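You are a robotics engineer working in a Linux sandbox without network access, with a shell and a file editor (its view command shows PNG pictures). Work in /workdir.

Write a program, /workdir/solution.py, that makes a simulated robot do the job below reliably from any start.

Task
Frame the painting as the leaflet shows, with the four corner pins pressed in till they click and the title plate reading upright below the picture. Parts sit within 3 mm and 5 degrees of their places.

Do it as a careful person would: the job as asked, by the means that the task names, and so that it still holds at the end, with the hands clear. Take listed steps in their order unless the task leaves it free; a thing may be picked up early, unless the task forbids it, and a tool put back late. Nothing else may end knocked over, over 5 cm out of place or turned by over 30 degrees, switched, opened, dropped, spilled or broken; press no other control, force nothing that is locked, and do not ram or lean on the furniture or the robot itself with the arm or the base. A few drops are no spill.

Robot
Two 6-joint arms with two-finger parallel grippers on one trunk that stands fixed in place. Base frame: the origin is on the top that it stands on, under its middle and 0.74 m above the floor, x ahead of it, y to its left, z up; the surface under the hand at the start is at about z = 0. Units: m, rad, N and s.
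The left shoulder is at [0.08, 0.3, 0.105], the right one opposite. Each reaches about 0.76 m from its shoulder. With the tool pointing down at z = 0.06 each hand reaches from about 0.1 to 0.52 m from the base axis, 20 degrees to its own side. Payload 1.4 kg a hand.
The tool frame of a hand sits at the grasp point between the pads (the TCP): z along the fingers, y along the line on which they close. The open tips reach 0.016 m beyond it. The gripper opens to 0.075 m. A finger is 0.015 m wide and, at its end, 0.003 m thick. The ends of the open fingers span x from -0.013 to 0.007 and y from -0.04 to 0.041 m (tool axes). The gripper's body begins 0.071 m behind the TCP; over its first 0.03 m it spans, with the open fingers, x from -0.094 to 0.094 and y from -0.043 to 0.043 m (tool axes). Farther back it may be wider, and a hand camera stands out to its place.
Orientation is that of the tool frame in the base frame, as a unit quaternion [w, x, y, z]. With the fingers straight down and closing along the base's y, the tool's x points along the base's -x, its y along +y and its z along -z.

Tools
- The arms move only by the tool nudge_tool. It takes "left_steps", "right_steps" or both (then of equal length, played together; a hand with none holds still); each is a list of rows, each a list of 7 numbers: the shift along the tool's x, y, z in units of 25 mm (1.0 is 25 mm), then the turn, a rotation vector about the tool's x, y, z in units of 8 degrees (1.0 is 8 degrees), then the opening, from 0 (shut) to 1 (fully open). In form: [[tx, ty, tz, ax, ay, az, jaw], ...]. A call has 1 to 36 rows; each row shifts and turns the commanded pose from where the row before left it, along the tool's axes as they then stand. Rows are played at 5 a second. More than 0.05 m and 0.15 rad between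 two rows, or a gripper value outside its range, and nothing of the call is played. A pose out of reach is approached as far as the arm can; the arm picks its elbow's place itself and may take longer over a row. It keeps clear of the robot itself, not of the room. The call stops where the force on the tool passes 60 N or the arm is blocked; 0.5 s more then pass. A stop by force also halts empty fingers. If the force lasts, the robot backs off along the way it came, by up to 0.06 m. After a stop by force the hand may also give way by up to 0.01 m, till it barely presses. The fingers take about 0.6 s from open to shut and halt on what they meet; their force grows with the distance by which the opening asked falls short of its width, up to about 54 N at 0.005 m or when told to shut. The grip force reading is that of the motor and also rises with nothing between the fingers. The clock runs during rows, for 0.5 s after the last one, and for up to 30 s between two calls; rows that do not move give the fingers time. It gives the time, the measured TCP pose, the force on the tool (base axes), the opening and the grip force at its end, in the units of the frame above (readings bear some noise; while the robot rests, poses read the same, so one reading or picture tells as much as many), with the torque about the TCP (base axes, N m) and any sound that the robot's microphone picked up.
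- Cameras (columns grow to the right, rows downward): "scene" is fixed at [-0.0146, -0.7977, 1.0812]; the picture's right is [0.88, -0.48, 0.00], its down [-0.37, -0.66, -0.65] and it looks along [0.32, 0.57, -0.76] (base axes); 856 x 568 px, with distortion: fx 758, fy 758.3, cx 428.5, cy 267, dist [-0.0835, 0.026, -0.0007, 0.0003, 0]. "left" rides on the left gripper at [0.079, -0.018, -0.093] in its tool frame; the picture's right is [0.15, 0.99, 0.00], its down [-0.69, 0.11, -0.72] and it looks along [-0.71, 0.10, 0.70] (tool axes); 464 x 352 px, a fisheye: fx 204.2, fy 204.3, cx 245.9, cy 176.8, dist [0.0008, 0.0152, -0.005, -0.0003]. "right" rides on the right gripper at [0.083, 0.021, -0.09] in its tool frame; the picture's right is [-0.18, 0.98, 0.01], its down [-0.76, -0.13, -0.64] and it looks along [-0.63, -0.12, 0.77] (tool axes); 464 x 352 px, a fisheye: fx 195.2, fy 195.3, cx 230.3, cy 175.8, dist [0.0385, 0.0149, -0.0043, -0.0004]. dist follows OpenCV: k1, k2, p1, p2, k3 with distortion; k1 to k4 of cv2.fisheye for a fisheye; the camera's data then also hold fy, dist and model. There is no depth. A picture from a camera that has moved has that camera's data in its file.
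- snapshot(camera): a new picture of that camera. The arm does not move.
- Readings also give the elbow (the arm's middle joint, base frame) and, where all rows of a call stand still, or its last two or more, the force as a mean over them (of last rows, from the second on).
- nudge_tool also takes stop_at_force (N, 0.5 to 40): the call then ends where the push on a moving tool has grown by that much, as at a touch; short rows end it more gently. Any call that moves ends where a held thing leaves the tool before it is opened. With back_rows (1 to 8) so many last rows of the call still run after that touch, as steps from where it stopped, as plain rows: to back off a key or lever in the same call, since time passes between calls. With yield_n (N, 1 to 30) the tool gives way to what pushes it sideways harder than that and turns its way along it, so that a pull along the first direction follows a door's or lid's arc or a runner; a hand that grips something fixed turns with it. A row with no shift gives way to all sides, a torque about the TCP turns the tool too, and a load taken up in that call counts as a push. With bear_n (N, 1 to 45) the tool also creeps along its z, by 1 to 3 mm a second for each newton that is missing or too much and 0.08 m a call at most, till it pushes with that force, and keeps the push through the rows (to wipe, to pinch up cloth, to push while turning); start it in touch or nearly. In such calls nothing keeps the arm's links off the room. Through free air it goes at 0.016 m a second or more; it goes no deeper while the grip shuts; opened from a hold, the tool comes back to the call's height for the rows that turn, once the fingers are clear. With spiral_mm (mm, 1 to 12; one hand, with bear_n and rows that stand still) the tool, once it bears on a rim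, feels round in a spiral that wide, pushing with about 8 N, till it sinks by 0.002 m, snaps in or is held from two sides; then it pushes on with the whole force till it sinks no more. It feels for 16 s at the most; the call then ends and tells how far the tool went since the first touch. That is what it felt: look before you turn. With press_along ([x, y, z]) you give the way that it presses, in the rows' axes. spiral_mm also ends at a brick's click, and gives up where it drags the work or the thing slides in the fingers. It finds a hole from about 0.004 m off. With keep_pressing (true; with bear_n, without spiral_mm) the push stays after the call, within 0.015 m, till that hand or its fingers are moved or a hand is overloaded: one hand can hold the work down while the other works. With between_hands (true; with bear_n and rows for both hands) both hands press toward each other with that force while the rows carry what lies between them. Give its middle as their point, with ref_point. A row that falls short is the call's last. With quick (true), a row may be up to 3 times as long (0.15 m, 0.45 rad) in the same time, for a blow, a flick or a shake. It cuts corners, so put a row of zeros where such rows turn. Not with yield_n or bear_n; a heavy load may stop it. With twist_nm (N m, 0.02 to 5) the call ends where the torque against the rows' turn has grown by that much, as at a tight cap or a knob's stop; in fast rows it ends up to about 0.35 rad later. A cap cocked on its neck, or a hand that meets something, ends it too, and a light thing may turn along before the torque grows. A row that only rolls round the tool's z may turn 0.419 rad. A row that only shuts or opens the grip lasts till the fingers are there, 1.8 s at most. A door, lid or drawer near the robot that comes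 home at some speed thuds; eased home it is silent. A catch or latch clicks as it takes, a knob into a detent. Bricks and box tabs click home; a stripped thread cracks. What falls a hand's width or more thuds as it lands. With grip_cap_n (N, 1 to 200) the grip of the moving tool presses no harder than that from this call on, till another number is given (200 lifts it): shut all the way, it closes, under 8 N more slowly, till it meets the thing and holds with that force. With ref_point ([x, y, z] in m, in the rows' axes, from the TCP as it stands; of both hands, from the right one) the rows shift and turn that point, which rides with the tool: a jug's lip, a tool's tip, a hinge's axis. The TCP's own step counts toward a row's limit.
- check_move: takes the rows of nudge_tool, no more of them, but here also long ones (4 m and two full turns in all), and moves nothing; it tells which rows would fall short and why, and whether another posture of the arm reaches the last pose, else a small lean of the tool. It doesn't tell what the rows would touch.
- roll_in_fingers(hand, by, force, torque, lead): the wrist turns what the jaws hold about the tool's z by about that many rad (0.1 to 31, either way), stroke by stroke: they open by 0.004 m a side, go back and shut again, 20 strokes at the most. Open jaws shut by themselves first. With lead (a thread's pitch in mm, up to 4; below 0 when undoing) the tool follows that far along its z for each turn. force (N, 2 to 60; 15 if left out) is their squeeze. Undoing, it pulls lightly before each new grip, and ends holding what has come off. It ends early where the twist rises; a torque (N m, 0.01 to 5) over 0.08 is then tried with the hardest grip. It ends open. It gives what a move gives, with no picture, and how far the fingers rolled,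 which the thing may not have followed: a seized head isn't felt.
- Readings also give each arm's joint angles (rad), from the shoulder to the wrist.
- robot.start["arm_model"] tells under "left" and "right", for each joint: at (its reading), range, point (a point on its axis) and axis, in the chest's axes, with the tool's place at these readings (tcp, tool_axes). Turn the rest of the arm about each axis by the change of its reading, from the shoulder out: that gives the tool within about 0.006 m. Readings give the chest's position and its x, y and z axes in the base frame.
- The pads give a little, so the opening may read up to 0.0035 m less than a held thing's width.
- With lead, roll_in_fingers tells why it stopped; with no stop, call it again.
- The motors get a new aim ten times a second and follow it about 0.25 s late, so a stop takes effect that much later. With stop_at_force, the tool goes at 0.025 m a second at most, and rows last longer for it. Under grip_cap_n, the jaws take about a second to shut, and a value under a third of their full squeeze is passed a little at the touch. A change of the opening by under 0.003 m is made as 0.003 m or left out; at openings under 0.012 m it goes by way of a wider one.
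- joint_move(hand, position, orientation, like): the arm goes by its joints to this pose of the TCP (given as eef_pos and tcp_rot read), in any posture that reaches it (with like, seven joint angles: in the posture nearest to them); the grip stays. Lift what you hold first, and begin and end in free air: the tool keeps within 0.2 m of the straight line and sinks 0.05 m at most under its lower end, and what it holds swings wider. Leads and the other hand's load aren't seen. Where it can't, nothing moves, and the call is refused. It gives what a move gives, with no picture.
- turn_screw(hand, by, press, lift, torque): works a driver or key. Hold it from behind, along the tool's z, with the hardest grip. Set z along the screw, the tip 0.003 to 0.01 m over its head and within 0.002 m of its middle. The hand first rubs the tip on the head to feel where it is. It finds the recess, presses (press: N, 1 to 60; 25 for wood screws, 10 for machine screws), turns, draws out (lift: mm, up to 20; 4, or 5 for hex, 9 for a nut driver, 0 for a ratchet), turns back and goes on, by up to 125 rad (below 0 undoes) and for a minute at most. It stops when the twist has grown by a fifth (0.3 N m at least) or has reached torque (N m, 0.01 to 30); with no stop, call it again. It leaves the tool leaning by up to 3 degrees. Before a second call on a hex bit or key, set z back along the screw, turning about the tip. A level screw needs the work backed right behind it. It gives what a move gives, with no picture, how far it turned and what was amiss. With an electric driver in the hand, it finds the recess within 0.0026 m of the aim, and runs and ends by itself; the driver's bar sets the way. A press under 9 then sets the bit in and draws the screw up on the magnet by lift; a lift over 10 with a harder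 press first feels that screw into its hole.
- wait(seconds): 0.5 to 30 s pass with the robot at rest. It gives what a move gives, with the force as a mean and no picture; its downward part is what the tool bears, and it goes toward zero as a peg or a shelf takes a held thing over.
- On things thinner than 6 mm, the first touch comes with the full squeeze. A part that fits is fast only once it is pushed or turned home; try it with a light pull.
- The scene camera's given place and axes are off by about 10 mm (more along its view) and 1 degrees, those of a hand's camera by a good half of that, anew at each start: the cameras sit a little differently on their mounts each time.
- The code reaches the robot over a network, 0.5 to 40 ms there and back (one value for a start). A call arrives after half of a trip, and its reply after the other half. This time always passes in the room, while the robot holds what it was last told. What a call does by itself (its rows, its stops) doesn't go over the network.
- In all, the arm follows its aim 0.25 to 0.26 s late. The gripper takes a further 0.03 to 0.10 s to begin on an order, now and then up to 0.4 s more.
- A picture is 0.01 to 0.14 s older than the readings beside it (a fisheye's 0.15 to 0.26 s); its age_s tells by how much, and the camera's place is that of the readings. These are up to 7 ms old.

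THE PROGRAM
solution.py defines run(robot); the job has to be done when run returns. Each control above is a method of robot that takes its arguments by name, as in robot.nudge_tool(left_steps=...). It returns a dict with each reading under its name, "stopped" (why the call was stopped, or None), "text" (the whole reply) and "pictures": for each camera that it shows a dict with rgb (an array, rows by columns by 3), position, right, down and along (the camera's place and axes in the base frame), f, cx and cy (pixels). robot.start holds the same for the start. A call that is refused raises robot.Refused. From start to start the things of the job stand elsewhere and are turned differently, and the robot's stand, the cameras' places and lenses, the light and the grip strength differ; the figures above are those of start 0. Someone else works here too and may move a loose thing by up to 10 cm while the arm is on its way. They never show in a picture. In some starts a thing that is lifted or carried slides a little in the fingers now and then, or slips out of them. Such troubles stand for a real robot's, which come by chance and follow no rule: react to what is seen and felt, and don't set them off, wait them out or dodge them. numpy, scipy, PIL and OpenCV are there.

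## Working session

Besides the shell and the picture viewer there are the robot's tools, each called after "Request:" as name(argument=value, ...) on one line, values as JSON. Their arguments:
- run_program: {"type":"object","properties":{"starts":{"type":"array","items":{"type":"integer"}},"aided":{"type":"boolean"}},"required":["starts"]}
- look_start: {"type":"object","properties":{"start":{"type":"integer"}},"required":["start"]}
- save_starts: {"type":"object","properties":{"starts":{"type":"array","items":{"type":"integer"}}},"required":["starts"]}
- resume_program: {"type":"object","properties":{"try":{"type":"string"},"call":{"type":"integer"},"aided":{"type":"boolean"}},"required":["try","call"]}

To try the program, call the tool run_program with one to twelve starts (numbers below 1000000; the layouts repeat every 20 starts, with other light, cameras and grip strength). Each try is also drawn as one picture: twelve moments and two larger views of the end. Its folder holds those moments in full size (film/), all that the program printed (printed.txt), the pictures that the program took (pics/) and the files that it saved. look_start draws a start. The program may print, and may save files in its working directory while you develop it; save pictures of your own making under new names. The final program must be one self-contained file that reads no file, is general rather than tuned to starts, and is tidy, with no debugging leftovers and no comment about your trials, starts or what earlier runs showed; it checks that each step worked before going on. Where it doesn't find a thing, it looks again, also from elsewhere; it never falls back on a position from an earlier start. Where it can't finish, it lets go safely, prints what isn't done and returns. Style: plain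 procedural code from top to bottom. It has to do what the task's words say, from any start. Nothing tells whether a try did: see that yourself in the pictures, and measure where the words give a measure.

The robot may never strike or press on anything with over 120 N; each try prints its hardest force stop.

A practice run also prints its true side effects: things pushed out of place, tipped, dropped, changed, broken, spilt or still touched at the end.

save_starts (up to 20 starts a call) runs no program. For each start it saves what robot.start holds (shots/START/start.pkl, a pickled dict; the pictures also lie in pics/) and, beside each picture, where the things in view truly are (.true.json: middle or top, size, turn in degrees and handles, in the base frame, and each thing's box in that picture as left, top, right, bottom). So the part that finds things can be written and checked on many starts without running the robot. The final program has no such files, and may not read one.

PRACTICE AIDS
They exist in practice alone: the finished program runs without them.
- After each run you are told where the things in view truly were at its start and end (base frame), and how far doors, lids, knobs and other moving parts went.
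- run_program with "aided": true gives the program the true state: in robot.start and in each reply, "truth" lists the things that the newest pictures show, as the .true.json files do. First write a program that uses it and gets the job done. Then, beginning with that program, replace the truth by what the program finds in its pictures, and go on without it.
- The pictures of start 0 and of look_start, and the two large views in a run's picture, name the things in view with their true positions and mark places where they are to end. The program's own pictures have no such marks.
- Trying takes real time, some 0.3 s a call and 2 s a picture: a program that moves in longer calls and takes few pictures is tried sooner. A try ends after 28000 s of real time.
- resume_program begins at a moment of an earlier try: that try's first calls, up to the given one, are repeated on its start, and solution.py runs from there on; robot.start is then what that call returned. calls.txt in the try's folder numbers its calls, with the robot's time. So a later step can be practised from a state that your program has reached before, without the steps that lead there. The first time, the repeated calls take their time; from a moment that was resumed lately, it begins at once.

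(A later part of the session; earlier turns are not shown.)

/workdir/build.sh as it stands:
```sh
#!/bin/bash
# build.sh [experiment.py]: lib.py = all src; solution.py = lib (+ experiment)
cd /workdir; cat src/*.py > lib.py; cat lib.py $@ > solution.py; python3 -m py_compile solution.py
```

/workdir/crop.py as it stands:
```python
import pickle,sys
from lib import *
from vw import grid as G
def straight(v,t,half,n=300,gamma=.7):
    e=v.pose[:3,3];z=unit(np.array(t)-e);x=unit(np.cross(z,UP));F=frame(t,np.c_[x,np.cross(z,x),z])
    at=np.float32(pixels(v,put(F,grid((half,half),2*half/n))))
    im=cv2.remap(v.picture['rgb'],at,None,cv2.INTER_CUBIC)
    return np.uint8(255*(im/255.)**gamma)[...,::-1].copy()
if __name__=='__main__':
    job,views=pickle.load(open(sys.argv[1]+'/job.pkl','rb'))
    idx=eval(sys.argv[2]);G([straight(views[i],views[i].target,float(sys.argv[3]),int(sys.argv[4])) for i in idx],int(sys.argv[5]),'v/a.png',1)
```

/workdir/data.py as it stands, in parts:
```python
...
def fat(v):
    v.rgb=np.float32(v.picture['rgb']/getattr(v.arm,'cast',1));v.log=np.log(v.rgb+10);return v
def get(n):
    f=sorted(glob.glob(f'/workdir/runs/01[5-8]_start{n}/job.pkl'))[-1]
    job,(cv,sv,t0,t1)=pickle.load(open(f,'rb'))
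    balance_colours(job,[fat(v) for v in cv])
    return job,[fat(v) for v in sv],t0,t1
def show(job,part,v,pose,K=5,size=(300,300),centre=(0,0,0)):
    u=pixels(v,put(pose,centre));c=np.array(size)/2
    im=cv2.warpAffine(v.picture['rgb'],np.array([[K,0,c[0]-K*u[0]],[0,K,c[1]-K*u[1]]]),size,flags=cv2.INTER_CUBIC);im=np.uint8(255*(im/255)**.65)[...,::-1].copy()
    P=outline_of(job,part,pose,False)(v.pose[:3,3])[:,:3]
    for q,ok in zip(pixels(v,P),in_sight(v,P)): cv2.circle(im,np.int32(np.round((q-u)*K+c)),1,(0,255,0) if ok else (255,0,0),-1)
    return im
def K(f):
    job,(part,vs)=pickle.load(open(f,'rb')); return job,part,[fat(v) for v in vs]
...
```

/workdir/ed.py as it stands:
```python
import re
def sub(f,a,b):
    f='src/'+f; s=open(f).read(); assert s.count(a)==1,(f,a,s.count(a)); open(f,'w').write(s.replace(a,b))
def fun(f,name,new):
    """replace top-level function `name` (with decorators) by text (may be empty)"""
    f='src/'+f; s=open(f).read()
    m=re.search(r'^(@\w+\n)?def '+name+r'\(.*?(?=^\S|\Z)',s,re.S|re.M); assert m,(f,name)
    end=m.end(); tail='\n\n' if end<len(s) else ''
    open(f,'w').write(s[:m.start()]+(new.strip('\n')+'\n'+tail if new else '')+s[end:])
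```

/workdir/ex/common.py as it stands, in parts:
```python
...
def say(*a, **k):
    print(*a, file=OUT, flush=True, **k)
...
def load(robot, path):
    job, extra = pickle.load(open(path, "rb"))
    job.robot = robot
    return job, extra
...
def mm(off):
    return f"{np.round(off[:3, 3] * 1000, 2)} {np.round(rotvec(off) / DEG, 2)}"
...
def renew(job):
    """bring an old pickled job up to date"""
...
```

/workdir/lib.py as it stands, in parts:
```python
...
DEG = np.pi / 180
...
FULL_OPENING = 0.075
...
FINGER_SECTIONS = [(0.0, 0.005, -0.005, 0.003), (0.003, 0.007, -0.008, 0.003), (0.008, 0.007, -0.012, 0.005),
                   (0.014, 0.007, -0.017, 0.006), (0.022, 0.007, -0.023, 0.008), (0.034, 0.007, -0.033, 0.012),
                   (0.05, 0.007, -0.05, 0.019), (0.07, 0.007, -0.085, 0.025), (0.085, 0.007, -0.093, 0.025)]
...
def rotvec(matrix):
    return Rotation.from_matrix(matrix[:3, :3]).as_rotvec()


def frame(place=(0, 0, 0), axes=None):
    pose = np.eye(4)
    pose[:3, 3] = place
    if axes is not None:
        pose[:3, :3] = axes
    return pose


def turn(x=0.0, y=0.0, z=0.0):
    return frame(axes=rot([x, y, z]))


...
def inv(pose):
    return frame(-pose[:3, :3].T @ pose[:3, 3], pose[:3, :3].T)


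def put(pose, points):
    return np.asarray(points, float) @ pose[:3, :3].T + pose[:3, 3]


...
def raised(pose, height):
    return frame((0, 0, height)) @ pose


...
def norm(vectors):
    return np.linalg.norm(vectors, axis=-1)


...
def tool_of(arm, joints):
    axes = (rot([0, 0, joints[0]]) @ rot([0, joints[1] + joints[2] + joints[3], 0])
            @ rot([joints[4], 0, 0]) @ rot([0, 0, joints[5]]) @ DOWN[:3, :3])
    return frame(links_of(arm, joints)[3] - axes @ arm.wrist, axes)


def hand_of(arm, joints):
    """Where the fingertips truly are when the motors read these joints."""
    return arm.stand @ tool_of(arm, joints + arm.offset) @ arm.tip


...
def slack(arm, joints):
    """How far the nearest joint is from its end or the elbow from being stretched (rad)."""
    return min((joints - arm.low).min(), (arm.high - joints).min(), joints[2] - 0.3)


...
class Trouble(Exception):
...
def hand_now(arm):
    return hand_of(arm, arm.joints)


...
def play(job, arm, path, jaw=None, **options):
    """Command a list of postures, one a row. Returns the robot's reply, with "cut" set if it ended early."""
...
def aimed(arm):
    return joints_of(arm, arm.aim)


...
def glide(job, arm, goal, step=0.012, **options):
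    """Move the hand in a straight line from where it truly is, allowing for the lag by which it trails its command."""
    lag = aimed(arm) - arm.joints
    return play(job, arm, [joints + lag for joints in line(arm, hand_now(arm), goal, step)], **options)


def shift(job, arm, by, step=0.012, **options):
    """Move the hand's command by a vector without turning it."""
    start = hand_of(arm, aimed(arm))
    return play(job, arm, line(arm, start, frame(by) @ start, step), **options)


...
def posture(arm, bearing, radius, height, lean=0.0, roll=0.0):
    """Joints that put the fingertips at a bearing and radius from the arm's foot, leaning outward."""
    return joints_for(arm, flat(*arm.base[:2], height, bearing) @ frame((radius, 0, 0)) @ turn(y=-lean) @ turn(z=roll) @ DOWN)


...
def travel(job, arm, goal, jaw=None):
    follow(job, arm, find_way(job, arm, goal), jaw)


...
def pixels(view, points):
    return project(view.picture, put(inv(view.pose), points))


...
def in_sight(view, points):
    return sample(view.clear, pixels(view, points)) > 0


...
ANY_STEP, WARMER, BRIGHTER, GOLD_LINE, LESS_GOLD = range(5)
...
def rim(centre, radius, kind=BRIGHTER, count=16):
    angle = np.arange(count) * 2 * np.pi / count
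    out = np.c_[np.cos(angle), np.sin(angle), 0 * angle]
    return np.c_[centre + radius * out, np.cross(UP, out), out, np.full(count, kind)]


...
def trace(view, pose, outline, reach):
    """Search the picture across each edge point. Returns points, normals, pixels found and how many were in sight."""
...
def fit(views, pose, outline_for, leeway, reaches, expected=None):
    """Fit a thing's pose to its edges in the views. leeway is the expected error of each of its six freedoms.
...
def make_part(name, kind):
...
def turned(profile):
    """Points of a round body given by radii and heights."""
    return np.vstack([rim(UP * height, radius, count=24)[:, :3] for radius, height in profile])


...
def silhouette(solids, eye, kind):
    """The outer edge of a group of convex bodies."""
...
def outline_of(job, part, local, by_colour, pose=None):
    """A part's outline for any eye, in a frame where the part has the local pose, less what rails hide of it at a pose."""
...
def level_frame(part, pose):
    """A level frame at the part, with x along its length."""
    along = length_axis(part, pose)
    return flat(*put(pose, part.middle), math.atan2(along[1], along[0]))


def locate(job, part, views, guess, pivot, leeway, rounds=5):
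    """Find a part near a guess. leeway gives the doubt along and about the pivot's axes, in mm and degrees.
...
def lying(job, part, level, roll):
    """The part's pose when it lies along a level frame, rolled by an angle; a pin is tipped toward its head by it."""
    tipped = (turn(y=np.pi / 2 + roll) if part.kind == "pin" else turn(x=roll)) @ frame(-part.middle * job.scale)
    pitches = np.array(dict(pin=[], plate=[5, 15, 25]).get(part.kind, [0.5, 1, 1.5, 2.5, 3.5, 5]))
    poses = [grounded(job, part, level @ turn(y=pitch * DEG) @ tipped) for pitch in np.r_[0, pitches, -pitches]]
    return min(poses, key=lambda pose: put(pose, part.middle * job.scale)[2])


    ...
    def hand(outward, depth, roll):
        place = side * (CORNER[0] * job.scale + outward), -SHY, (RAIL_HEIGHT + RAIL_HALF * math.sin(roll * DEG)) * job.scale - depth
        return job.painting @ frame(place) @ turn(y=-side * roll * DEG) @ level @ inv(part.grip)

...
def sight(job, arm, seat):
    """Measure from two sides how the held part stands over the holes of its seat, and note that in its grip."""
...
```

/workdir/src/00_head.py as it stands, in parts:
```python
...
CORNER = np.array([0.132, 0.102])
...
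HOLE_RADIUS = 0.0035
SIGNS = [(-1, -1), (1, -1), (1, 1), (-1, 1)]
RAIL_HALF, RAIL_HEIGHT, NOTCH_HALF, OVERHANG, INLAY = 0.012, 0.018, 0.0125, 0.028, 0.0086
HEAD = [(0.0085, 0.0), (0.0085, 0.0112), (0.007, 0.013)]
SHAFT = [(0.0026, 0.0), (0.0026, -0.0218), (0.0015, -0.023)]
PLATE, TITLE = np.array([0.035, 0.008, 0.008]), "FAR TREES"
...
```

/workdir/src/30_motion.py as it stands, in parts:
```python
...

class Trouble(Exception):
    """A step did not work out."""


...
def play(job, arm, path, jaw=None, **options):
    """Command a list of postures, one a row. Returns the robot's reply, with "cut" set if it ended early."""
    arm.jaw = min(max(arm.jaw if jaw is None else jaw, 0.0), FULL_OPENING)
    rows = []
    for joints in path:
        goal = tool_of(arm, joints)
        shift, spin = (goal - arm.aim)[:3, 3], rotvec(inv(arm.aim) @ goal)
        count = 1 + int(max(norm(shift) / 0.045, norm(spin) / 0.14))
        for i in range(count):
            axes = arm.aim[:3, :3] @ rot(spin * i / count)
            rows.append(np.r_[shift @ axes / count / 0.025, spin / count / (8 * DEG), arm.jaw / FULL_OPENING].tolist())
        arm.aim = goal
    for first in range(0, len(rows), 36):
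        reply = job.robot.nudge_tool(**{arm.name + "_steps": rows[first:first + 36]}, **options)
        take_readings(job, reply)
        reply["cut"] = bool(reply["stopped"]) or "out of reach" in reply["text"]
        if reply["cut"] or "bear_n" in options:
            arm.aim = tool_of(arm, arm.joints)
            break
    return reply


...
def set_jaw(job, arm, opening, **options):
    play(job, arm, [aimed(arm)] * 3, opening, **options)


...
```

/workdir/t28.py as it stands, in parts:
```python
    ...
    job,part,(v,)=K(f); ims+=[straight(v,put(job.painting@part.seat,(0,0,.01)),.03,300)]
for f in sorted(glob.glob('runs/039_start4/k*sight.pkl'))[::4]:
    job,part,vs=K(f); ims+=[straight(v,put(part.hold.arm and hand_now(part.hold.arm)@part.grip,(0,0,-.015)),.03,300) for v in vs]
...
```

```bash
cd /workdir
ls runs/041_start4/*.pkl; cat > t29.py <<'E'
from data import *
ims=[]
for f in sorted(glob.glob('runs/041_start4/k*sight.pkl')+glob.glob('runs/041_start4/k*hand.pkl')):
    job,part,vs=K(f); P=hand_now(part.hold.arm)@part.grip
    for v in vs:
        im=show(job,part,v,P,5 if part.kind=='pin' else 3,(330,400),(0,0,-.005)); cv2.putText(im,f[-14:-4],(2,12),0,.45,(255,255,255)); ims.append(im)
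G(ims,4,'v/a.png',1)
E
python3 t29.py
```

```text
runs/041_start4/end.pkl
runs/041_start4/k001_again.pkl
runs/041_start4/k002_again.pkl
runs/041_start4/k003_hand.pkl
runs/041_start4/k004_sight.pkl
runs/041_start4/k005_sight.pkl
runs/041_start4/k006_again.pkl
runs/041_start4/k007_again.pkl
runs/041_start4/k008_hand.pkl
runs/041_start4/k009_again.pkl
runs/041_start4/k010_again.pkl
runs/041_start4/k011_hand.pkl
runs/041_start4/k012_sight.pkl
runs/041_start4/k013_again.pkl
runs/041_start4/k014_again.pkl
runs/041_start4/k015_hand.pkl
runs/041_start4/k016_sight.pkl
runs/041_start4/k017_plate.pkl
runs/041_start4/pin-1.pkl
runs/041_start4/pin1.pkl
```

View /workdir/v/a.png

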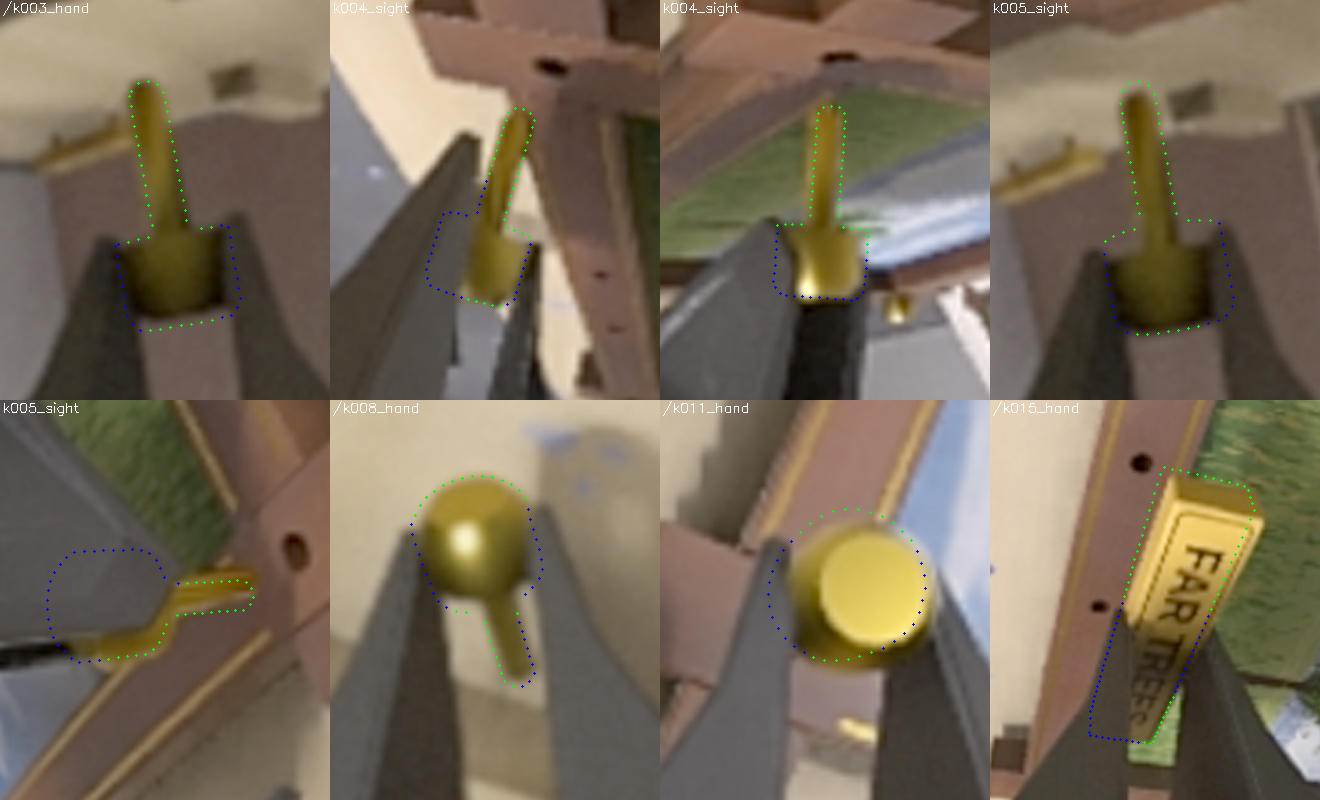

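```bash
cd /workdir && cat > t32.py <<'E'
from data import *
def tips_outline(opening):
    def outline_for(eye):
        solids = [np.array([(x, side * (opening / 2 + y), -back) for back, near, far, thick in FINGER_SECTIONS[:6] for x in (near, far) for y in (0, thick)]) for side in (-1, 1)]
        rows = silhouette(solids, eye, ANY_STEP)
        return rows[rows[:, 2] > -0.018]
    return outline_for
if __name__=='__main__':
  ims=[];R=[]
  jobs=[]
  for n in range(21):
    f=sorted(glob.glob(f'/workdir/runs/01[5-8]_start{n}/job.pkl'))[-1]
    job,(cv,sv,t0,t1)=pickle.load(open(f,'rb'))
    o=[]
    for arm in job.arms:
        vs=[fat(v) for v in cv if v.arm.name==arm.name]
        for v in vs: v.pose=arm.mount; v.clear=np.ones_like(v.clear)
        P,sh=fit(vs,frame(),tips_outline(FULL_OPENING),np.r_[[.003]*3,[1e-4]*3],(5,3,2,1.5))
        o+=[*(P[:3,3]*1000),sh]
        if n in (2,4,7):
            u=pixels(vs[0],np.zeros(3));K_=4;c=np.array([330,130])
            im=cv2.warpAffine(np.uint8(np.mean([v.picture['rgb'] for v in vs],0)),np.array([[K_,0,c[0]-K_*u[0]],[0,K_,c[1]-K_*u[1]]]),(660,330),flags=cv2.INTER_CUBIC);im=np.uint8(255*(im/255)**.65)[...,::-1].copy()
            for q in pixels(vs[0],put(P,tips_outline(FULL_OPENING)(arm.mount[:3,3])[:,:3])): cv2.circle(im,np.int32(np.round((q-u)*K_+c)),1,(0,255,0),-1)
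            ims.append(im)
    print(n,np.round(o,2));R.append(o)
  print(np.mean(R,0),np.std(R,0))
  G(ims,2,'v/a.png',1)
E
python3 t32.py
```

```text
0 [-1.8   0.3  -0.71  0.66 -1.4   0.26 -2.79  0.54]
1 [-0.85 -0.67 -2.92  0.66 -1.24  0.26 -3.52  0.62]
2 [-1.61  0.34 -0.8   0.67 -1.52 -0.67 -2.21  0.57]
3 [-1.65 -0.12 -0.46  0.62 -1.19  0.37 -1.68  0.72]
4 [-1.   -0.02 -3.18  0.66 -0.96  0.77 -3.34  0.57]
5 [-1.54 -0.68 -0.97  0.54 -1.61 -0.35 -1.54  0.64]
6 [-0.61 -0.47 -2.96  0.62 -1.21 -0.07 -2.68  0.63]
7 [-1.15  0.11 -2.92  0.72 -0.64  0.25 -3.19  0.65]
8 [-1.32 -0.03 -3.86  0.62 -0.31  0.02 -2.81  0.48]
9 [-1.16  0.47 -5.58  0.61 -1.14  0.33 -2.99  0.57]
10 [-0.51 -0.37 -3.84  0.55 -0.8   0.34 -4.29  0.68]
11 [-0.56 -0.08 -2.14  0.58 -1.01 -0.17 -1.49  0.58]
12 [-0.59 -0.04 -1.69  0.68 -0.73  0.74 -4.02  0.65]
13 [-1.58 -0.19 -1.02  0.66 -0.35 -0.21 -1.48  0.65]
14 [-2.38 -0.5   0.11  0.64  0.08  0.2  -3.22  0.56]
15 [-0.88 -0.86 -2.11  0.68  0.09  0.56 -3.37  0.63]
16 [-0.49 -0.02 -1.96  0.68 -1.26 -0.04 -2.78  0.62]
17 [-1.14 -0.42 -3.34  0.6  -0.84  0.56 -3.41  0.61]
18 [-1.51  0.5  -0.53  0.67 -1.67 -0.4  -0.3   0.5 ]
19 [-1.36 -0.25 -2.54  0.6  -1.23  0.22 -2.45  0.61]
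20 [-0.91  0.35 -1.88  0.68 -1.75 -0.19 -1.03  0.57]
[-1.172 -0.127 -2.158  0.639 -0.985  0.131 -2.6    0.603] [0.485 0.38  1.371 0.045 0.517 0.37  0.998 0.056]
```

View /workdir/v/a.png

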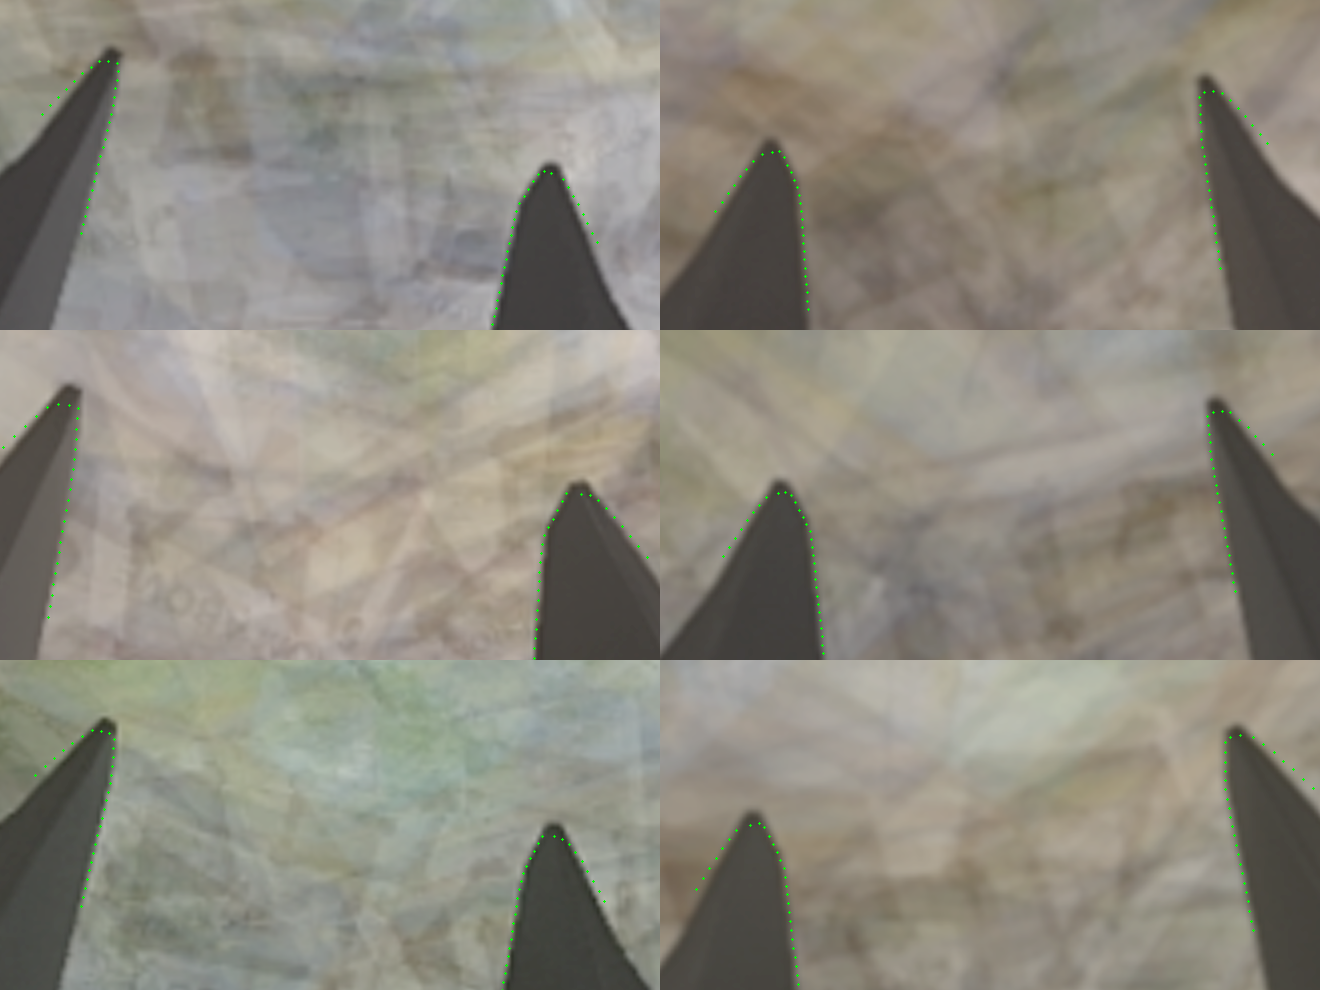

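```bash
cd /workdir && cat > t33.py <<'E'
from t32 import *
ims=[]
for f in sorted(glob.glob('runs/041_start4/k*again.pkl')+glob.glob('runs/041_start4/k*hand.pkl')+glob.glob('runs/038_start4/k00*')):
    job,part,vs=K(f)
    for v in vs[:1]:
        arm=v.arm; d=mm(inv(hand_of(arm,v.joints))@v.pose@inv(arm.mount)); v.pose=arm.mount; v.clear=np.ones_like(v.clear)
        P,sh=fit([v],frame((-.001,0,-.002)),tips_outline(arm.opening),np.r_[.0005,.003,.0005,[1e-4]*3],(5,3,2,1.5))
        print(f[5:8],f[-14:-4],arm.name,arm.opening,(P[:3,3]*1000).round(1),round(sh,2),d)
print([mm(inv(a.stated_mount)@a.tip@a.mount) for a in job.arms], job.misfit.std(0))
j2=get(4)[0];print([mm(inv(a.stated_mount)@a.tip@a.mount) for a in j2.arms], j2.misfit.std(0))
print([mm(a.mount@inv(b.mount)) for a,b in zip(job.arms,j2.arms)])
E
python3 t33.py
```

```text
Traceback (most recent call last):
  File "/workdir/t33.py", line 6, in <module>
    arm=v.arm; d=mm(inv(hand_of(arm,v.joints))@v.pose@inv(arm.mount)); v.pose=arm.mount; v.clear=np.ones_like(v.clear)
                 ^^
NameError: name 'mm' is not defined
```

```bash
cd /workdir && cat >> data.py <<'E'
def mm(off):
    return f"{np.round(off[:3, 3] * 1000, 2)} {np.round(rotvec(off) / DEG, 2)}"
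E
python3 t33.py
```

```text
038 k001_again left 0.0749 [-1.4 -0.  -3.2] 0.65 [-0. -0. -0.] [-0.  0.  0.]
038 k002_again left 0.0749 [-1.2 -0.  -3.4] 0.7 [ 0. -0. -0.] [-0.  0.  0.]
038 k003_again left 0.0749 [-1.3 -0.1 -3.4] 0.73 [-0. -0. -0.] [-0. -0. -0.]
038 k004_again left 0.0749 [-1.4 -0.3 -1.2] 0.53 [ 0. -0. -0.] [-0.  0.  0.]
038 /k005_hand left 0.0218 [-1.7  0.4 -1.8] 0.58 [-0. -0. -0.] [-0.07  0.34  0.01]
038 /k006_rail left 0.0749 [-1.2  0.  -3.2] 0.65 [-0. -0. -0.] [0.12 0.04 0.03]
038 k007_again left 0.0749 [-1.1  0.  -3.2] 0.53 [-0. -0. -0.] [-0. -0. -0.]
038 k008_again left 0.0749 [-1.6 -0.  -3.4] 0.72 [ 0. -0. -0.] [-0.  0. -0.]
038 /k009_hand left 0.0218 [-2.4  0.4 -2.4] 0.56 [ 0. -0. -0.] [-0.04  0.54 -0.  ]
041 k001_again right 0.0749 [-1.1  0.8 -1.4] 0.57 [-0.  0.  0.] [0. 0. 0.]
041 k002_again right 0.0749 [-0.9  0.6 -2.9] 0.59 [-0. -0.  0.] [ 0. -0.  0.]
041 /k003_hand right 0.0154 [-2.   0.2 -2.5] 0.61 [-0.  0.  0.] [ 0.13  0.45 -0.17]
041 k006_again right 0.0749 [-1.   0.6 -2.5] 0.61 [-0. -0.  0.] [-0.  0. -0.]
041 k007_again right 0.0749 [-1.1  0.7 -2. ] 0.49 [-0. -0.  0.] [ 0.  0. -0.]
041 /k008_hand right 0.015 [-2.   0.2 -2.8] 0.61 [-0. -0.  0.] [0. 0. 0.]
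041 k009_again right 0.0749 [-1.3  0.6 -3. ] 0.54 [-0.  0.  0.] [ 0.  0. -0.]
041 k010_again left 0.0749 [-1.4  0.1 -3.2] 0.67 [-0. -0. -0.] [-0. -0.  0.]
041 /k011_hand left 0.015 [-2.6  0.6 -2.8] 0.58 [-0.  0. -0.] [0.07 0.17 0.06]
041 k013_again left 0.0749 [-1.3 -0.  -3.2] 0.73 [-0.  0. -0.] [ 0. -0.  0.]
041 k014_again left 0.0749 [-1.3 -0.1 -3.6] 0.68 [-0. -0. -0.] [ 0. -0.  0.]
041 /k015_hand left 0.0138 [-1.7  0.6 -1.9] 0.6 [-0.  0. -0.] [-0.01  0.39  0.01]
['[-5.97  3.72 15.87] [-0.63  0.22  0.25]', '[ 3.51 -0.13 -6.63] [ 0.06 -0.44 -0.32]'] [0.53  0.858 0.801 0.865 0.672 0.657]
['[-5.64  3.06 15.76] [-0.59  0.1   0.16]', '[ 3.38  0.5  -7.34] [ 0.13 -0.31 -0.2 ]'] [0.64  0.454 0.652 0.89  0.794 0.603]
['[-0.65  0.07 -0.36] [-0.16  0.   -0.  ]', '[-0.05 -0.26  0.85] [ 0.19 -0.02 -0.  ]']
```

```bash
cd /workdir && cat > t34.py <<'E'
from data import *
ims=[]
for f in sorted(glob.glob('runs/041_start4/k*again.pkl')+glob.glob('runs/039_start4/k*again.pkl')):
    job,part,(v,)=K(f)
    q=make_part(part.name,part.kind); part.solids,part.points=q.solids,q.points
    g=lying(job,part,level_frame(part,part.pose),0)
    P,sc=locate(job,part,[v],g,level_frame(part,g),(5,5,.05,.05,.05,10),10)
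    im=show(job,part,v,P,6 if part.kind=='pin' else 3.4,(330,330),(0,0,-.005*(part.kind=='pin'))); cv2.putText(im,f[5:8]+f[-14:-10]+' %.2f'%sc,(2,12),0,.45,(255,255,255)); ims.append(im)
G(ims,4,'v/a.png',1)
E
python3 t34.py
```

```text
(no output)
```

View /workdir/v/a.png

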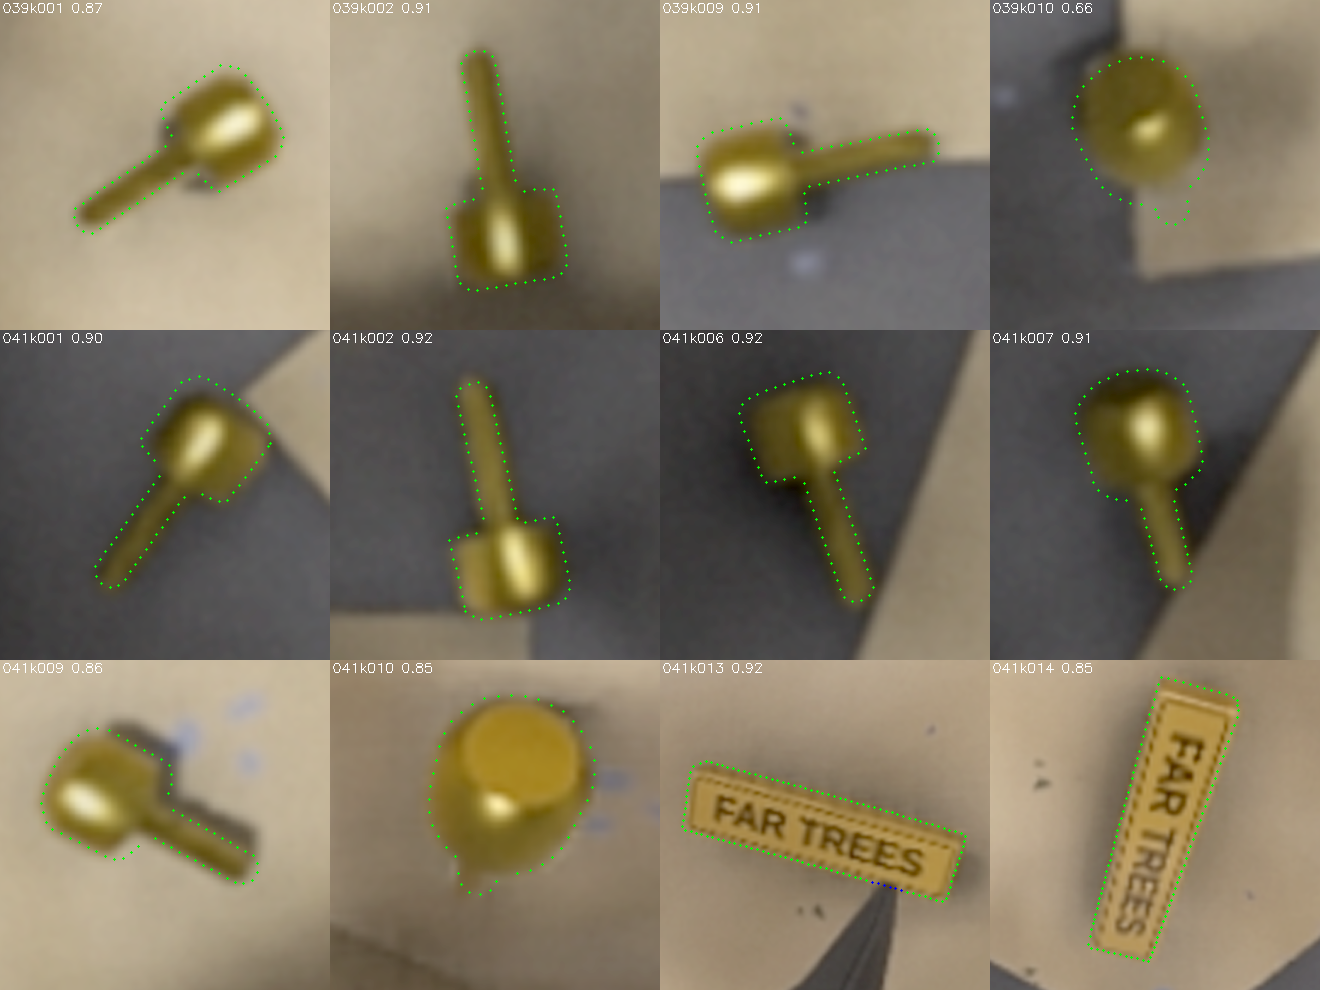

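```bash
cd /workdir && cat > t35.py <<'E'
from data import *
D=[]
for f in sorted(glob.glob('runs/041_start4/k*again.pkl')+glob.glob('runs/039_start4/k*again.pkl')):
    job,part,(v,)=K(f)
    if part.kind!='pin' or '039_start4/k010' in f: continue
    q=make_part(part.name,part.kind); part.solids,part.points=q.solids,q.points
    g=lying(job,part,level_frame(part,part.pose),0)
    D.append([job,part,v,locate(job,part,[v],g,level_frame(part,g),(5,5,.05,.05,.05,10),10)[0]])
from scipy.optimize import minimize
def cost(p):
    r,h,b,rt,rs,L,u=p*1e-3; tot=[]
    for d in D:
        job,part,v,P=d
        part.solids=[turned([(r-u,0),(r,u),(r,h-b),(rt,h)]),turned([(rs,0),(rs,-L+.0012),(.0015,-L)])]
        lv=level_frame(part,P); loc=inv(lv)@P; o=outline_of(job,part,loc,False)
        Q,_=fit([v],lv,o,np.array([3e-3,3e-3,3e-4,1e-4,1e-4,.1]),(1.5,))
        pts,n,found,cnt=trace(v,Q,o(put(inv(Q),v.pose[:3,3])),2)
        e=((pixels(v,put(Q,pts))-found)*n).sum(1); tot.append(np.log(1+(e/.3)**2).mean())
    return np.mean(tot)
p0=np.array([8.1,12.8,2.5,6.3,2.6,22.5,.5])
r=minimize(cost,p0,method='Nelder-Mead',options=dict(maxfev=300,initial_simplex=np.vstack([p0,p0+.5*np.eye(7)])));print(r.x,r.fun,cost(np.array([8.5,13,1.8,7,2.6,23,0.01])))
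E
time python3 t35.py
```

```text
[ 8.084 12.861  3.071  6.261  2.547 22.338  0.748] 0.5179811177035356 0.7931030352878665
real	0m18.441s
user	0m18.499s
sys	0m0.098s
```

```bash
cd /workdir && python3 - <<'E'
from ed import *
sub('00_head.py','HEAD = [(0.0085, 0.0), (0.0085, 0.0112), (0.007, 0.013)]','HEAD = [(0.0081, 0.0), (0.0081, 0.0098), (0.0063, 0.0129)]')
sub('00_head.py','(0.0026, -0.0218), (0.0015, -0.023)]','(0.0026, -0.0212), (0.0015, -0.0224)]')
E
./build.sh
cat >> data.py <<'E'
def fresh(part):
    q=make_part(part.name,part.kind); part.solids,part.points,part.boxes=q.solids,q.points,q.boxes
def show2(job,part,v,poses,marks,centre,K=5,size=(330,400)):
    u=pixels(v,centre);c=np.array(size)/2
    im=cv2.warpAffine(v.picture['rgb'],np.array([[K,0,c[0]-K*u[0]],[0,K,c[1]-K*u[1]]]),size,flags=cv2.INTER_CUBIC);im=np.uint8(255*(im/255)**.65)[...,::-1].copy()
    for pose,col in zip(poses,[(0,255,0),(0,0,255)]):
        P=outline_of(job,part,pose,False)(v.pose[:3,3])[:,:3]
        for q,ok in zip(pixels(v,P),in_sight(v,P)): cv2.circle(im,np.int32(np.round((q-u)*K+c)),1,col if ok else (255,0,0),-1)
    for q in pixels(v,marks): cv2.circle(im,np.int32(np.round((q-u)*K+c)),1,(255,255,0),-1)
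    return im
E
cat > t36.py <<'E'
from data import *
ims=[]
for f in sorted(glob.glob('runs/041_start4/k00*sight.pkl')+glob.glob('runs/039_start4/k*sight.pkl')[-2:]):
    job,part,vs=K(f); fresh(part); arm=part.hold.arm; H=hand_now(arm); P=H@inv(part.hold.hand)
    hs=put(job.painting,np.c_[np.array(SIGNS)*CORNER,[RAIL_HEIGHT]*4]*job.scale); h=hs[norm(hs-P[:3,3]).argmin()]
    pv=frame(P[:3,3],H[:3,:3])
    for k in range(3):
        Q,sc=locate(job,part,vs,P,pv,(2,1.5,2,1.5,5,1.5),10); print(f[-14:],round(sc,2),mm(inv(pv)@Q@inv(P)@pv))
    ims+=[show2(job,part,v,[Q,P],rim(h,HOLE_RADIUS*job.scale)[:,:3],put(P,(0,0,-.012)),5,(330,480)) for v in vs]
G(ims,4,'v/a.png',1)
E
python3 t36.py
```

```text
k004_sight.pkl 0.92 [-4.16  1.76  5.79] [ 0.36  3.14 -0.49]
k004_sight.pkl 0.93 [-4.26  1.73  5.68] [ 0.41  2.84 -0.42]
k004_sight.pkl 0.9 [-0.81 -0.08  3.19] [-2.08 -5.62  1.73]
k005_sight.pkl 0.89 [0.07 0.86 1.46] [-0.16 -3.69  0.54]
k005_sight.pkl 0.91 [-1.2   0.98  2.28] [0.11 2.3  0.4 ]
k005_sight.pkl 0.87 [0.15 1.03 0.98] [ 0.12 -4.44  0.26]
k004_sight.pkl 0.91 [0.35 1.82 1.04] [ 0.48 -3.1  -0.37]
k004_sight.pkl 0.91 [0.37 1.81 1.02] [ 0.4  -3.88  0.12]
k004_sight.pkl 0.91 [0.51 1.83 0.85] [ 0.5  -4.06 -0.21]
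k005_sight.pkl 0.88 [-1.37 -0.12 -1.47] [ 0.79 -2.04 -0.53]
k005_sight.pkl 0.88 [-1.36 -0.11 -1.48] [ 0.81 -2.09 -0.66]
k005_sight.pkl 0.89 [-1.41 -0.03 -1.39] [ 1.08 -1.73 -0.98]
```

View /workdir/v/a.png

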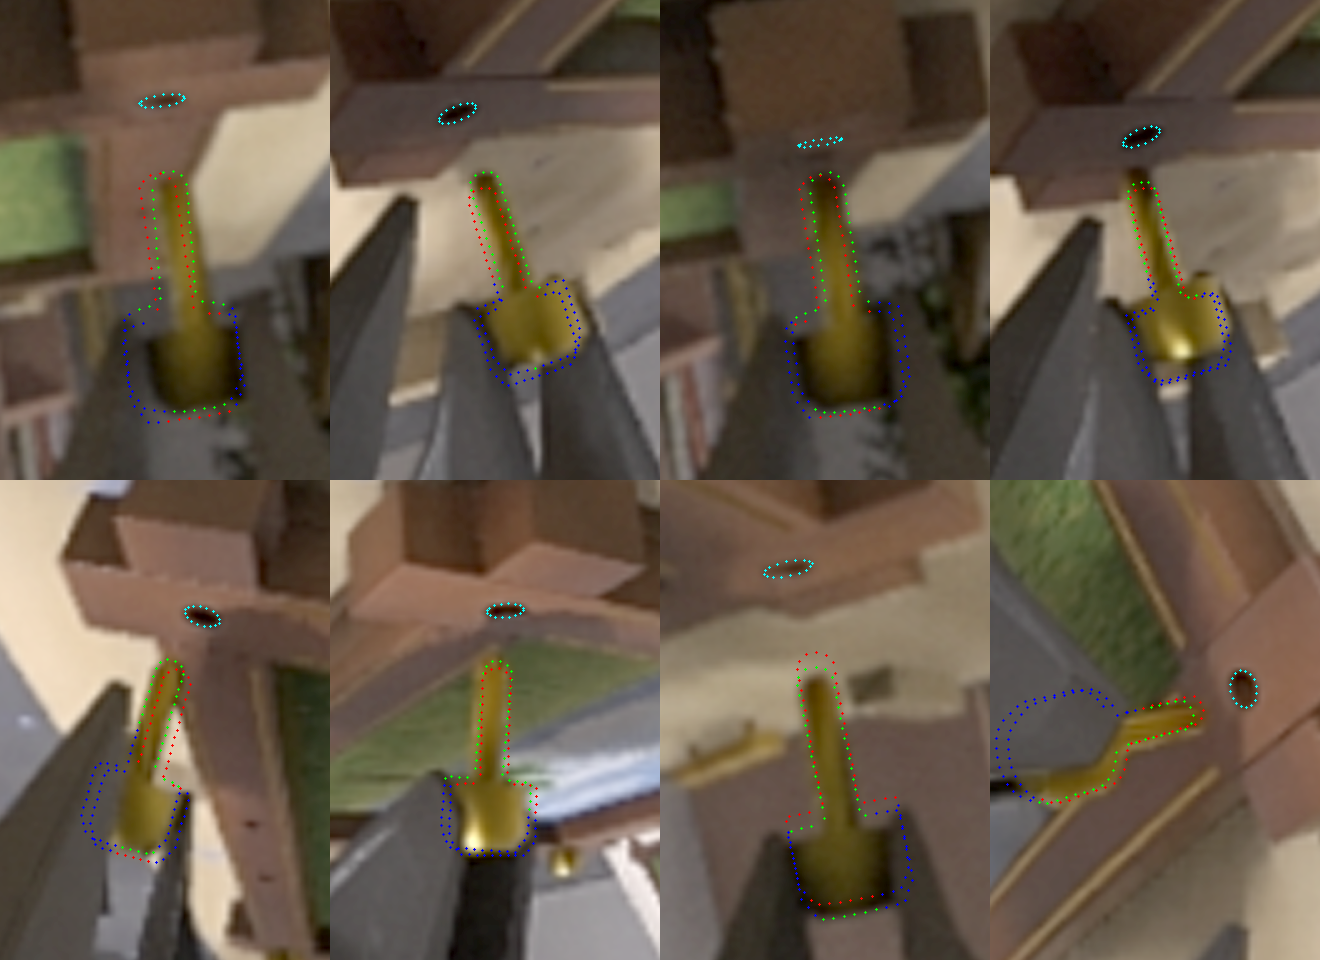

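```bash
cd /workdir && cat > t37.py <<'E'
from data import *
for f in sorted(glob.glob('runs/041_start4/k00*sight.pkl')+glob.glob('runs/039_start4/k*sight.pkl')):
    job,part,vs=K(f); arm=part.hold.arm
    for v in vs:
        print(f[5:8],f[-14:],v.arm.name,v.picture['age_s'],'moved since',mm(inv(hand_of(arm,v.joints))@hand_now(arm)) if v.arm is arm else '', '| tie', mm(inv(hand_of(v.arm,v.joints))@v.pose@inv(v.arm.mount)))
E
python3 t37.py; sed -n 745,775p runs/041_start4/calls.txt | cut -c1-150
```

```text
039 k004_sight.pkl right 0.176 moved since [-0.95 -1.    0.17] [ 0.14 -0.22 -0.25] | tie [-3.34 -0.07  2.89] [ 0.27 -0.06 -0.73]
039 k004_sight.pkl left 0.216 moved since  | tie [2.   1.57 4.3 ] [0.1  0.12 0.46]
039 k005_sight.pkl right 0.161 moved since [0. 0. 0.] [0. 0. 0.] | tie [-0.  0.  0.] [-0. -0. -0.]
039 k005_sight.pkl left 0.199 moved since  | tie [1.77 1.05 5.48] [ 0.09 -0.    0.44]
039 k006_sight.pkl right 0.174 moved since [0. 0. 0.] [0. 0. 0.] | tie [-0.  0.  0.] [ 0. -0. -0.]
039 k006_sight.pkl left 0.212 moved since  | tie [1.53 0.43 3.61] [ 0.08 -0.01  0.45]
039 k007_sight.pkl right 0.172 moved since [0. 0. 0.] [0. 0. 0.] | tie [-1.22 -1.09  1.69] [ 0.79 -0.21 -0.8 ]
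039 k007_sight.pkl left 0.221 moved since  | tie [1.61 0.38 3.42] [ 0.09 -0.01  0.45]
039 k012_sight.pkl right 0.187 moved since [ 0.01  0.29 -0.  ] [-0.07  0.   -0.09] | tie [ 1.62 -1.08 -0.18] [-0.23  0.26 -0.38]
039 k012_sight.pkl left 0.217 moved since  | tie [ 4.67 -2.74 -3.21] [-0.23  0.68 -0.95]
041 k004_sight.pkl left 0.218 moved since  | tie [ 1.45 -1.33 -4.51] [ 0.02  0.18 -0.21]
041 k004_sight.pkl left 0.203 moved since  | tie [-2.22 -1.37  0.24] [ 0.4  -0.23 -0.04]
041 k005_sight.pkl right 0.174 moved since [2.24 0.14 0.12] [-0.04  0.51  0.07] | tie [-2.69 -1.49  1.32] [ 0.11 -0.22 -0.06]
041 k005_sight.pkl left 0.221 moved since  | tie [ 0.61  0.08 -1.83] [ 0.56  0.42 -0.33]
745 1253.4 s nudge_tool
746 1260.5 s nudge_tool
747 1260.5 s snapshot
748 1262.1 s nudge_tool
749 1263.0 s nudge_tool
750 1264.0 s nudge_tool
751 1264.7 s nudge_tool
752 1265.4 s nudge_tool
753 1265.4 s snapshot
754 1271.7 s nudge_tool
755 1271.7 s snapshot
756 1274.8 s nudge_tool
757 1274.8 s snapshot
758 1277.2 s nudge_tool
759 1277.2 s snapshot
760 1285.1 s nudge_tool
761 1285.2 s snapshot
762 1287.0 s nudge_tool
763 1287.8 s nudge_tool
764 1288.5 s nudge_tool
765 1289.2 s nudge_tool
766 1289.9 s nudge_tool
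767 1290.6 s nudge_tool
768 1292.1 s nudge_tool
769 1293.3 s nudge_tool
770 1293.3 s snapshot
771 1294.6 s nudge_tool
772 1295.5 s nudge_tool
773 1296.2 s nudge_tool
774 1297.5 s nudge_tool
775 1299.9 s nudge_tool
```

```bash
cd /workdir && cat > ex/settle.py <<'E'
CALL = 708
def after(job, arm, tag):
    out = []
    for _ in range(3):
        h = hand_now(arm); play(job, arm, [aimed(arm)]); out.append(round(norm((hand_now(arm) - h)[:3, 3]) * 1000, 1))
    say(tag, out, end=" | ")
def main(robot):
    job = renew(load(robot, "/workdir/runs/040_start4/end.pkl")[0])
    arm = job.arms[1]
    for i in range(10):
        g = posture(arm, job.dice.uniform(-.3, .5), job.dice.uniform(.28, .48), .09, job.dice.uniform(.1, .7), job.dice.uniform(-1, 1))
        if slack(arm, g) < .1: continue
        travel(job, arm, g); after(job, arm, "travel")
        h = hand_of(arm, g)
        glide(job, arm, raised(h, -.015), .006); after(job, arm, "glide")
        glide(job, arm, raised(h, -.025) @ turn(y=.1), .004); after(job, arm, "glide")
        shift(job, arm, np.array([.002, .001, -.002]), .003); after(job, arm, "shift")
        shift(job, arm, np.array([-.001, .001, -.002]), .003); after(job, arm, "shift")
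        say()
E
./build.sh ex/common.py ex/settle.py
```

```text
(no output)
```

Request:
resume_program(try="040_start4", call=708)

```text
start 4: the program ran to its end; ended at 1346 s after 200 calls; force stops 0; side effects: none; picture: runs/042_start4/film.png
truly, at the start (base frame, m): drilled frame rail middle [0.346, 0.382, 0.009], turned -179.0 degrees; long frame rail middle [0.274, 0.312, 0.009], turned 2.0 degrees; short frame rail middle [0.316, -0.114, 0.009], turned -179.0 degrees; short frame rail middle [0.506, -0.178, 0.009], turned 19.0 degrees; title plate middle [0.42, 0.47, 0.009], turned 26.0 degrees; corner pin middle [0.367, -0.222, 0.009], turned -17.0 degrees; corner pin middle [0.378, -0.321, 0.005], turned 38.0 degrees; corner pin middle [0.231, -0.335, 0.005], turned -165.0 degrees; corner pin middle [0.506, -0.297, 0.009], turned 13.0 degrees; mounted painting middle [0.355, 0.106, 0.007], turned -87.0 degrees; framing board middle [0.355, 0.106, 0.013], turned -87.0 degrees; framing leaflet middle [0.618, 0.121, 0.122], turned -87.0 degrees
truly, at the end (base frame, m): drilled frame rail middle [0.273, 0.107, 0.018], turned 91.0 degrees; long frame rail middle [0.466, 0.11, 0.018], turned -89.0 degrees; short frame rail middle [0.371, -0.017, 0.018], turned -179.0 degrees; short frame rail middle [0.369, 0.234, 0.018], turned -179.0 degrees; title plate middle [0.42, 0.471, 0.009], turned 26.0 degrees; corner pin middle [0.274, -0.018, 0.021], turned -102.0 degrees; corner pin middle [0.378, -0.321, 0.005], turned 38.0 degrees; corner pin middle [0.231, -0.335, 0.005], turned -165.0 degrees; corner pin middle [0.468, -0.016, 0.021], turned -44.0 degrees; mounted painting middle [0.369, 0.108, 0.007], turned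 -89.0 degrees; framing board middle [0.357, 0.107, 0.013], turned -87.0 degrees; framing leaflet middle [0.618, 0.121, 0.122], turned -87.0 degrees
```

```bash
cd /workdir; R=$(ls -d runs/* | tail -1); echo $R; cut -c1-330 $R/out.txt | tail -70
```

```text
runs/042_start4
travel [0.0, 0.0, 0.0] | glide [1.5, 0.0, 0.0] | glide [1.5, 0.0, 0.0] | shift [0.2, 0.0, 0.0] | shift [0.4, 0.0, 0.0] | 
travel [1.2, 0.0, 0.0] | glide [1.0, 0.0, 0.0] | glide [1.5, 0.2, 0.0] | shift [0.0, 0.0, 0.0] | shift [0.0, 0.0, 0.0] | 
travel [0.5, 0.0, 0.0] | glide [0.8, 0.0, 0.0] | glide [1.7, 0.1, 0.0] | shift [1.4, 0.0, 0.0] | shift [1.9, 0.0, 0.0] | 
travel [0.5, 0.0, 0.0] | glide [1.8, 0.0, 0.0] | glide [0.9, 0.0, 0.0] | shift [0.3, 0.0, 0.0] | shift [0.0, 0.0, 0.0] | 
travel [0.5, 0.0, 0.0] | glide [2.3, 0.0, 0.0] | glide [0.4, 0.0, 0.0] | shift [0.6, 0.0, 0.0] | shift [0.5, 0.0, 0.0] | 
travel [0.0, 0.0, 0.0] | glide [1.8, 0.0, 0.0] | glide [1.8, 0.0, 0.0] | shift [0.0, 0.0, 0.0] | shift [0.0, 0.0, 0.0] | 
travel [0.0, 0.0, 0.0] | glide [1.0, 0.0, 0.0] | glide [0.8, 0.0, 0.0] | shift [0.0, 0.0, 0.0] | shift [0.0, 0.0, 0.0] | 
travel [0.0, 0.0, 0.0] | glide [0.6, 0.0, 0.0] | glide [0.6, 0.0, 0.0] | shift [0.0, 0.0, 0.0] | shift [1.5, 0.0, 0.0] | 
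travel [0.1, 0.0, 0.0] | glide [1.3, 0.0, 0.0] | glide [0.9, 0.5, 0.0] | shift [0.0, 0.0, 0.0] | shift [0.0, 0.0, 0.0] | 
travel [0.1, 0.0, 0.0] | glide [0.5, 0.0, 0.0] | glide [0.9, 0.5, 0.0] | shift [0.0, 0.0, 0.0] | shift [0.9, 0.0, 0.0] | 
```

```bash
cd /workdir && python3 - <<'E'
from ed import *
sub('30_motion.py','''    """Command a list of postures, one a row. Returns the robot's reply, with "cut" set if it ended early."""''','''    """Command a list of postures, one a row, and let the arm come to rest. Returns the reply, with "cut" set if it ended early."""''')
sub('30_motion.py','''    for joints in path:
        goal = tool_of(arm, joints)
        shift, spin''','''    for joints in [*path] + [path[-1]] * SETTLING_ROWS:
        goal = tool_of(arm, joints)
        shift, spin''')
sub('30_motion.py','class Trouble(','SETTLING_ROWS = 3\n\n\nclass Trouble(')
sub('30_motion.py','[aimed(arm)] * 3, opening','[aimed(arm)], opening')
E
sed -i 's/for i in range(10):/for i in range(12):\n        globals()["SETTLING_ROWS"] = (2, 3, 5)[i % 3]; say(SETTLING_ROWS, end=" ")/; s/for _ in range(3):/for _ in range(1):/' ex/settle.py
./build.sh ex/common.py ex/settle.py
```

```text
(no output)
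```

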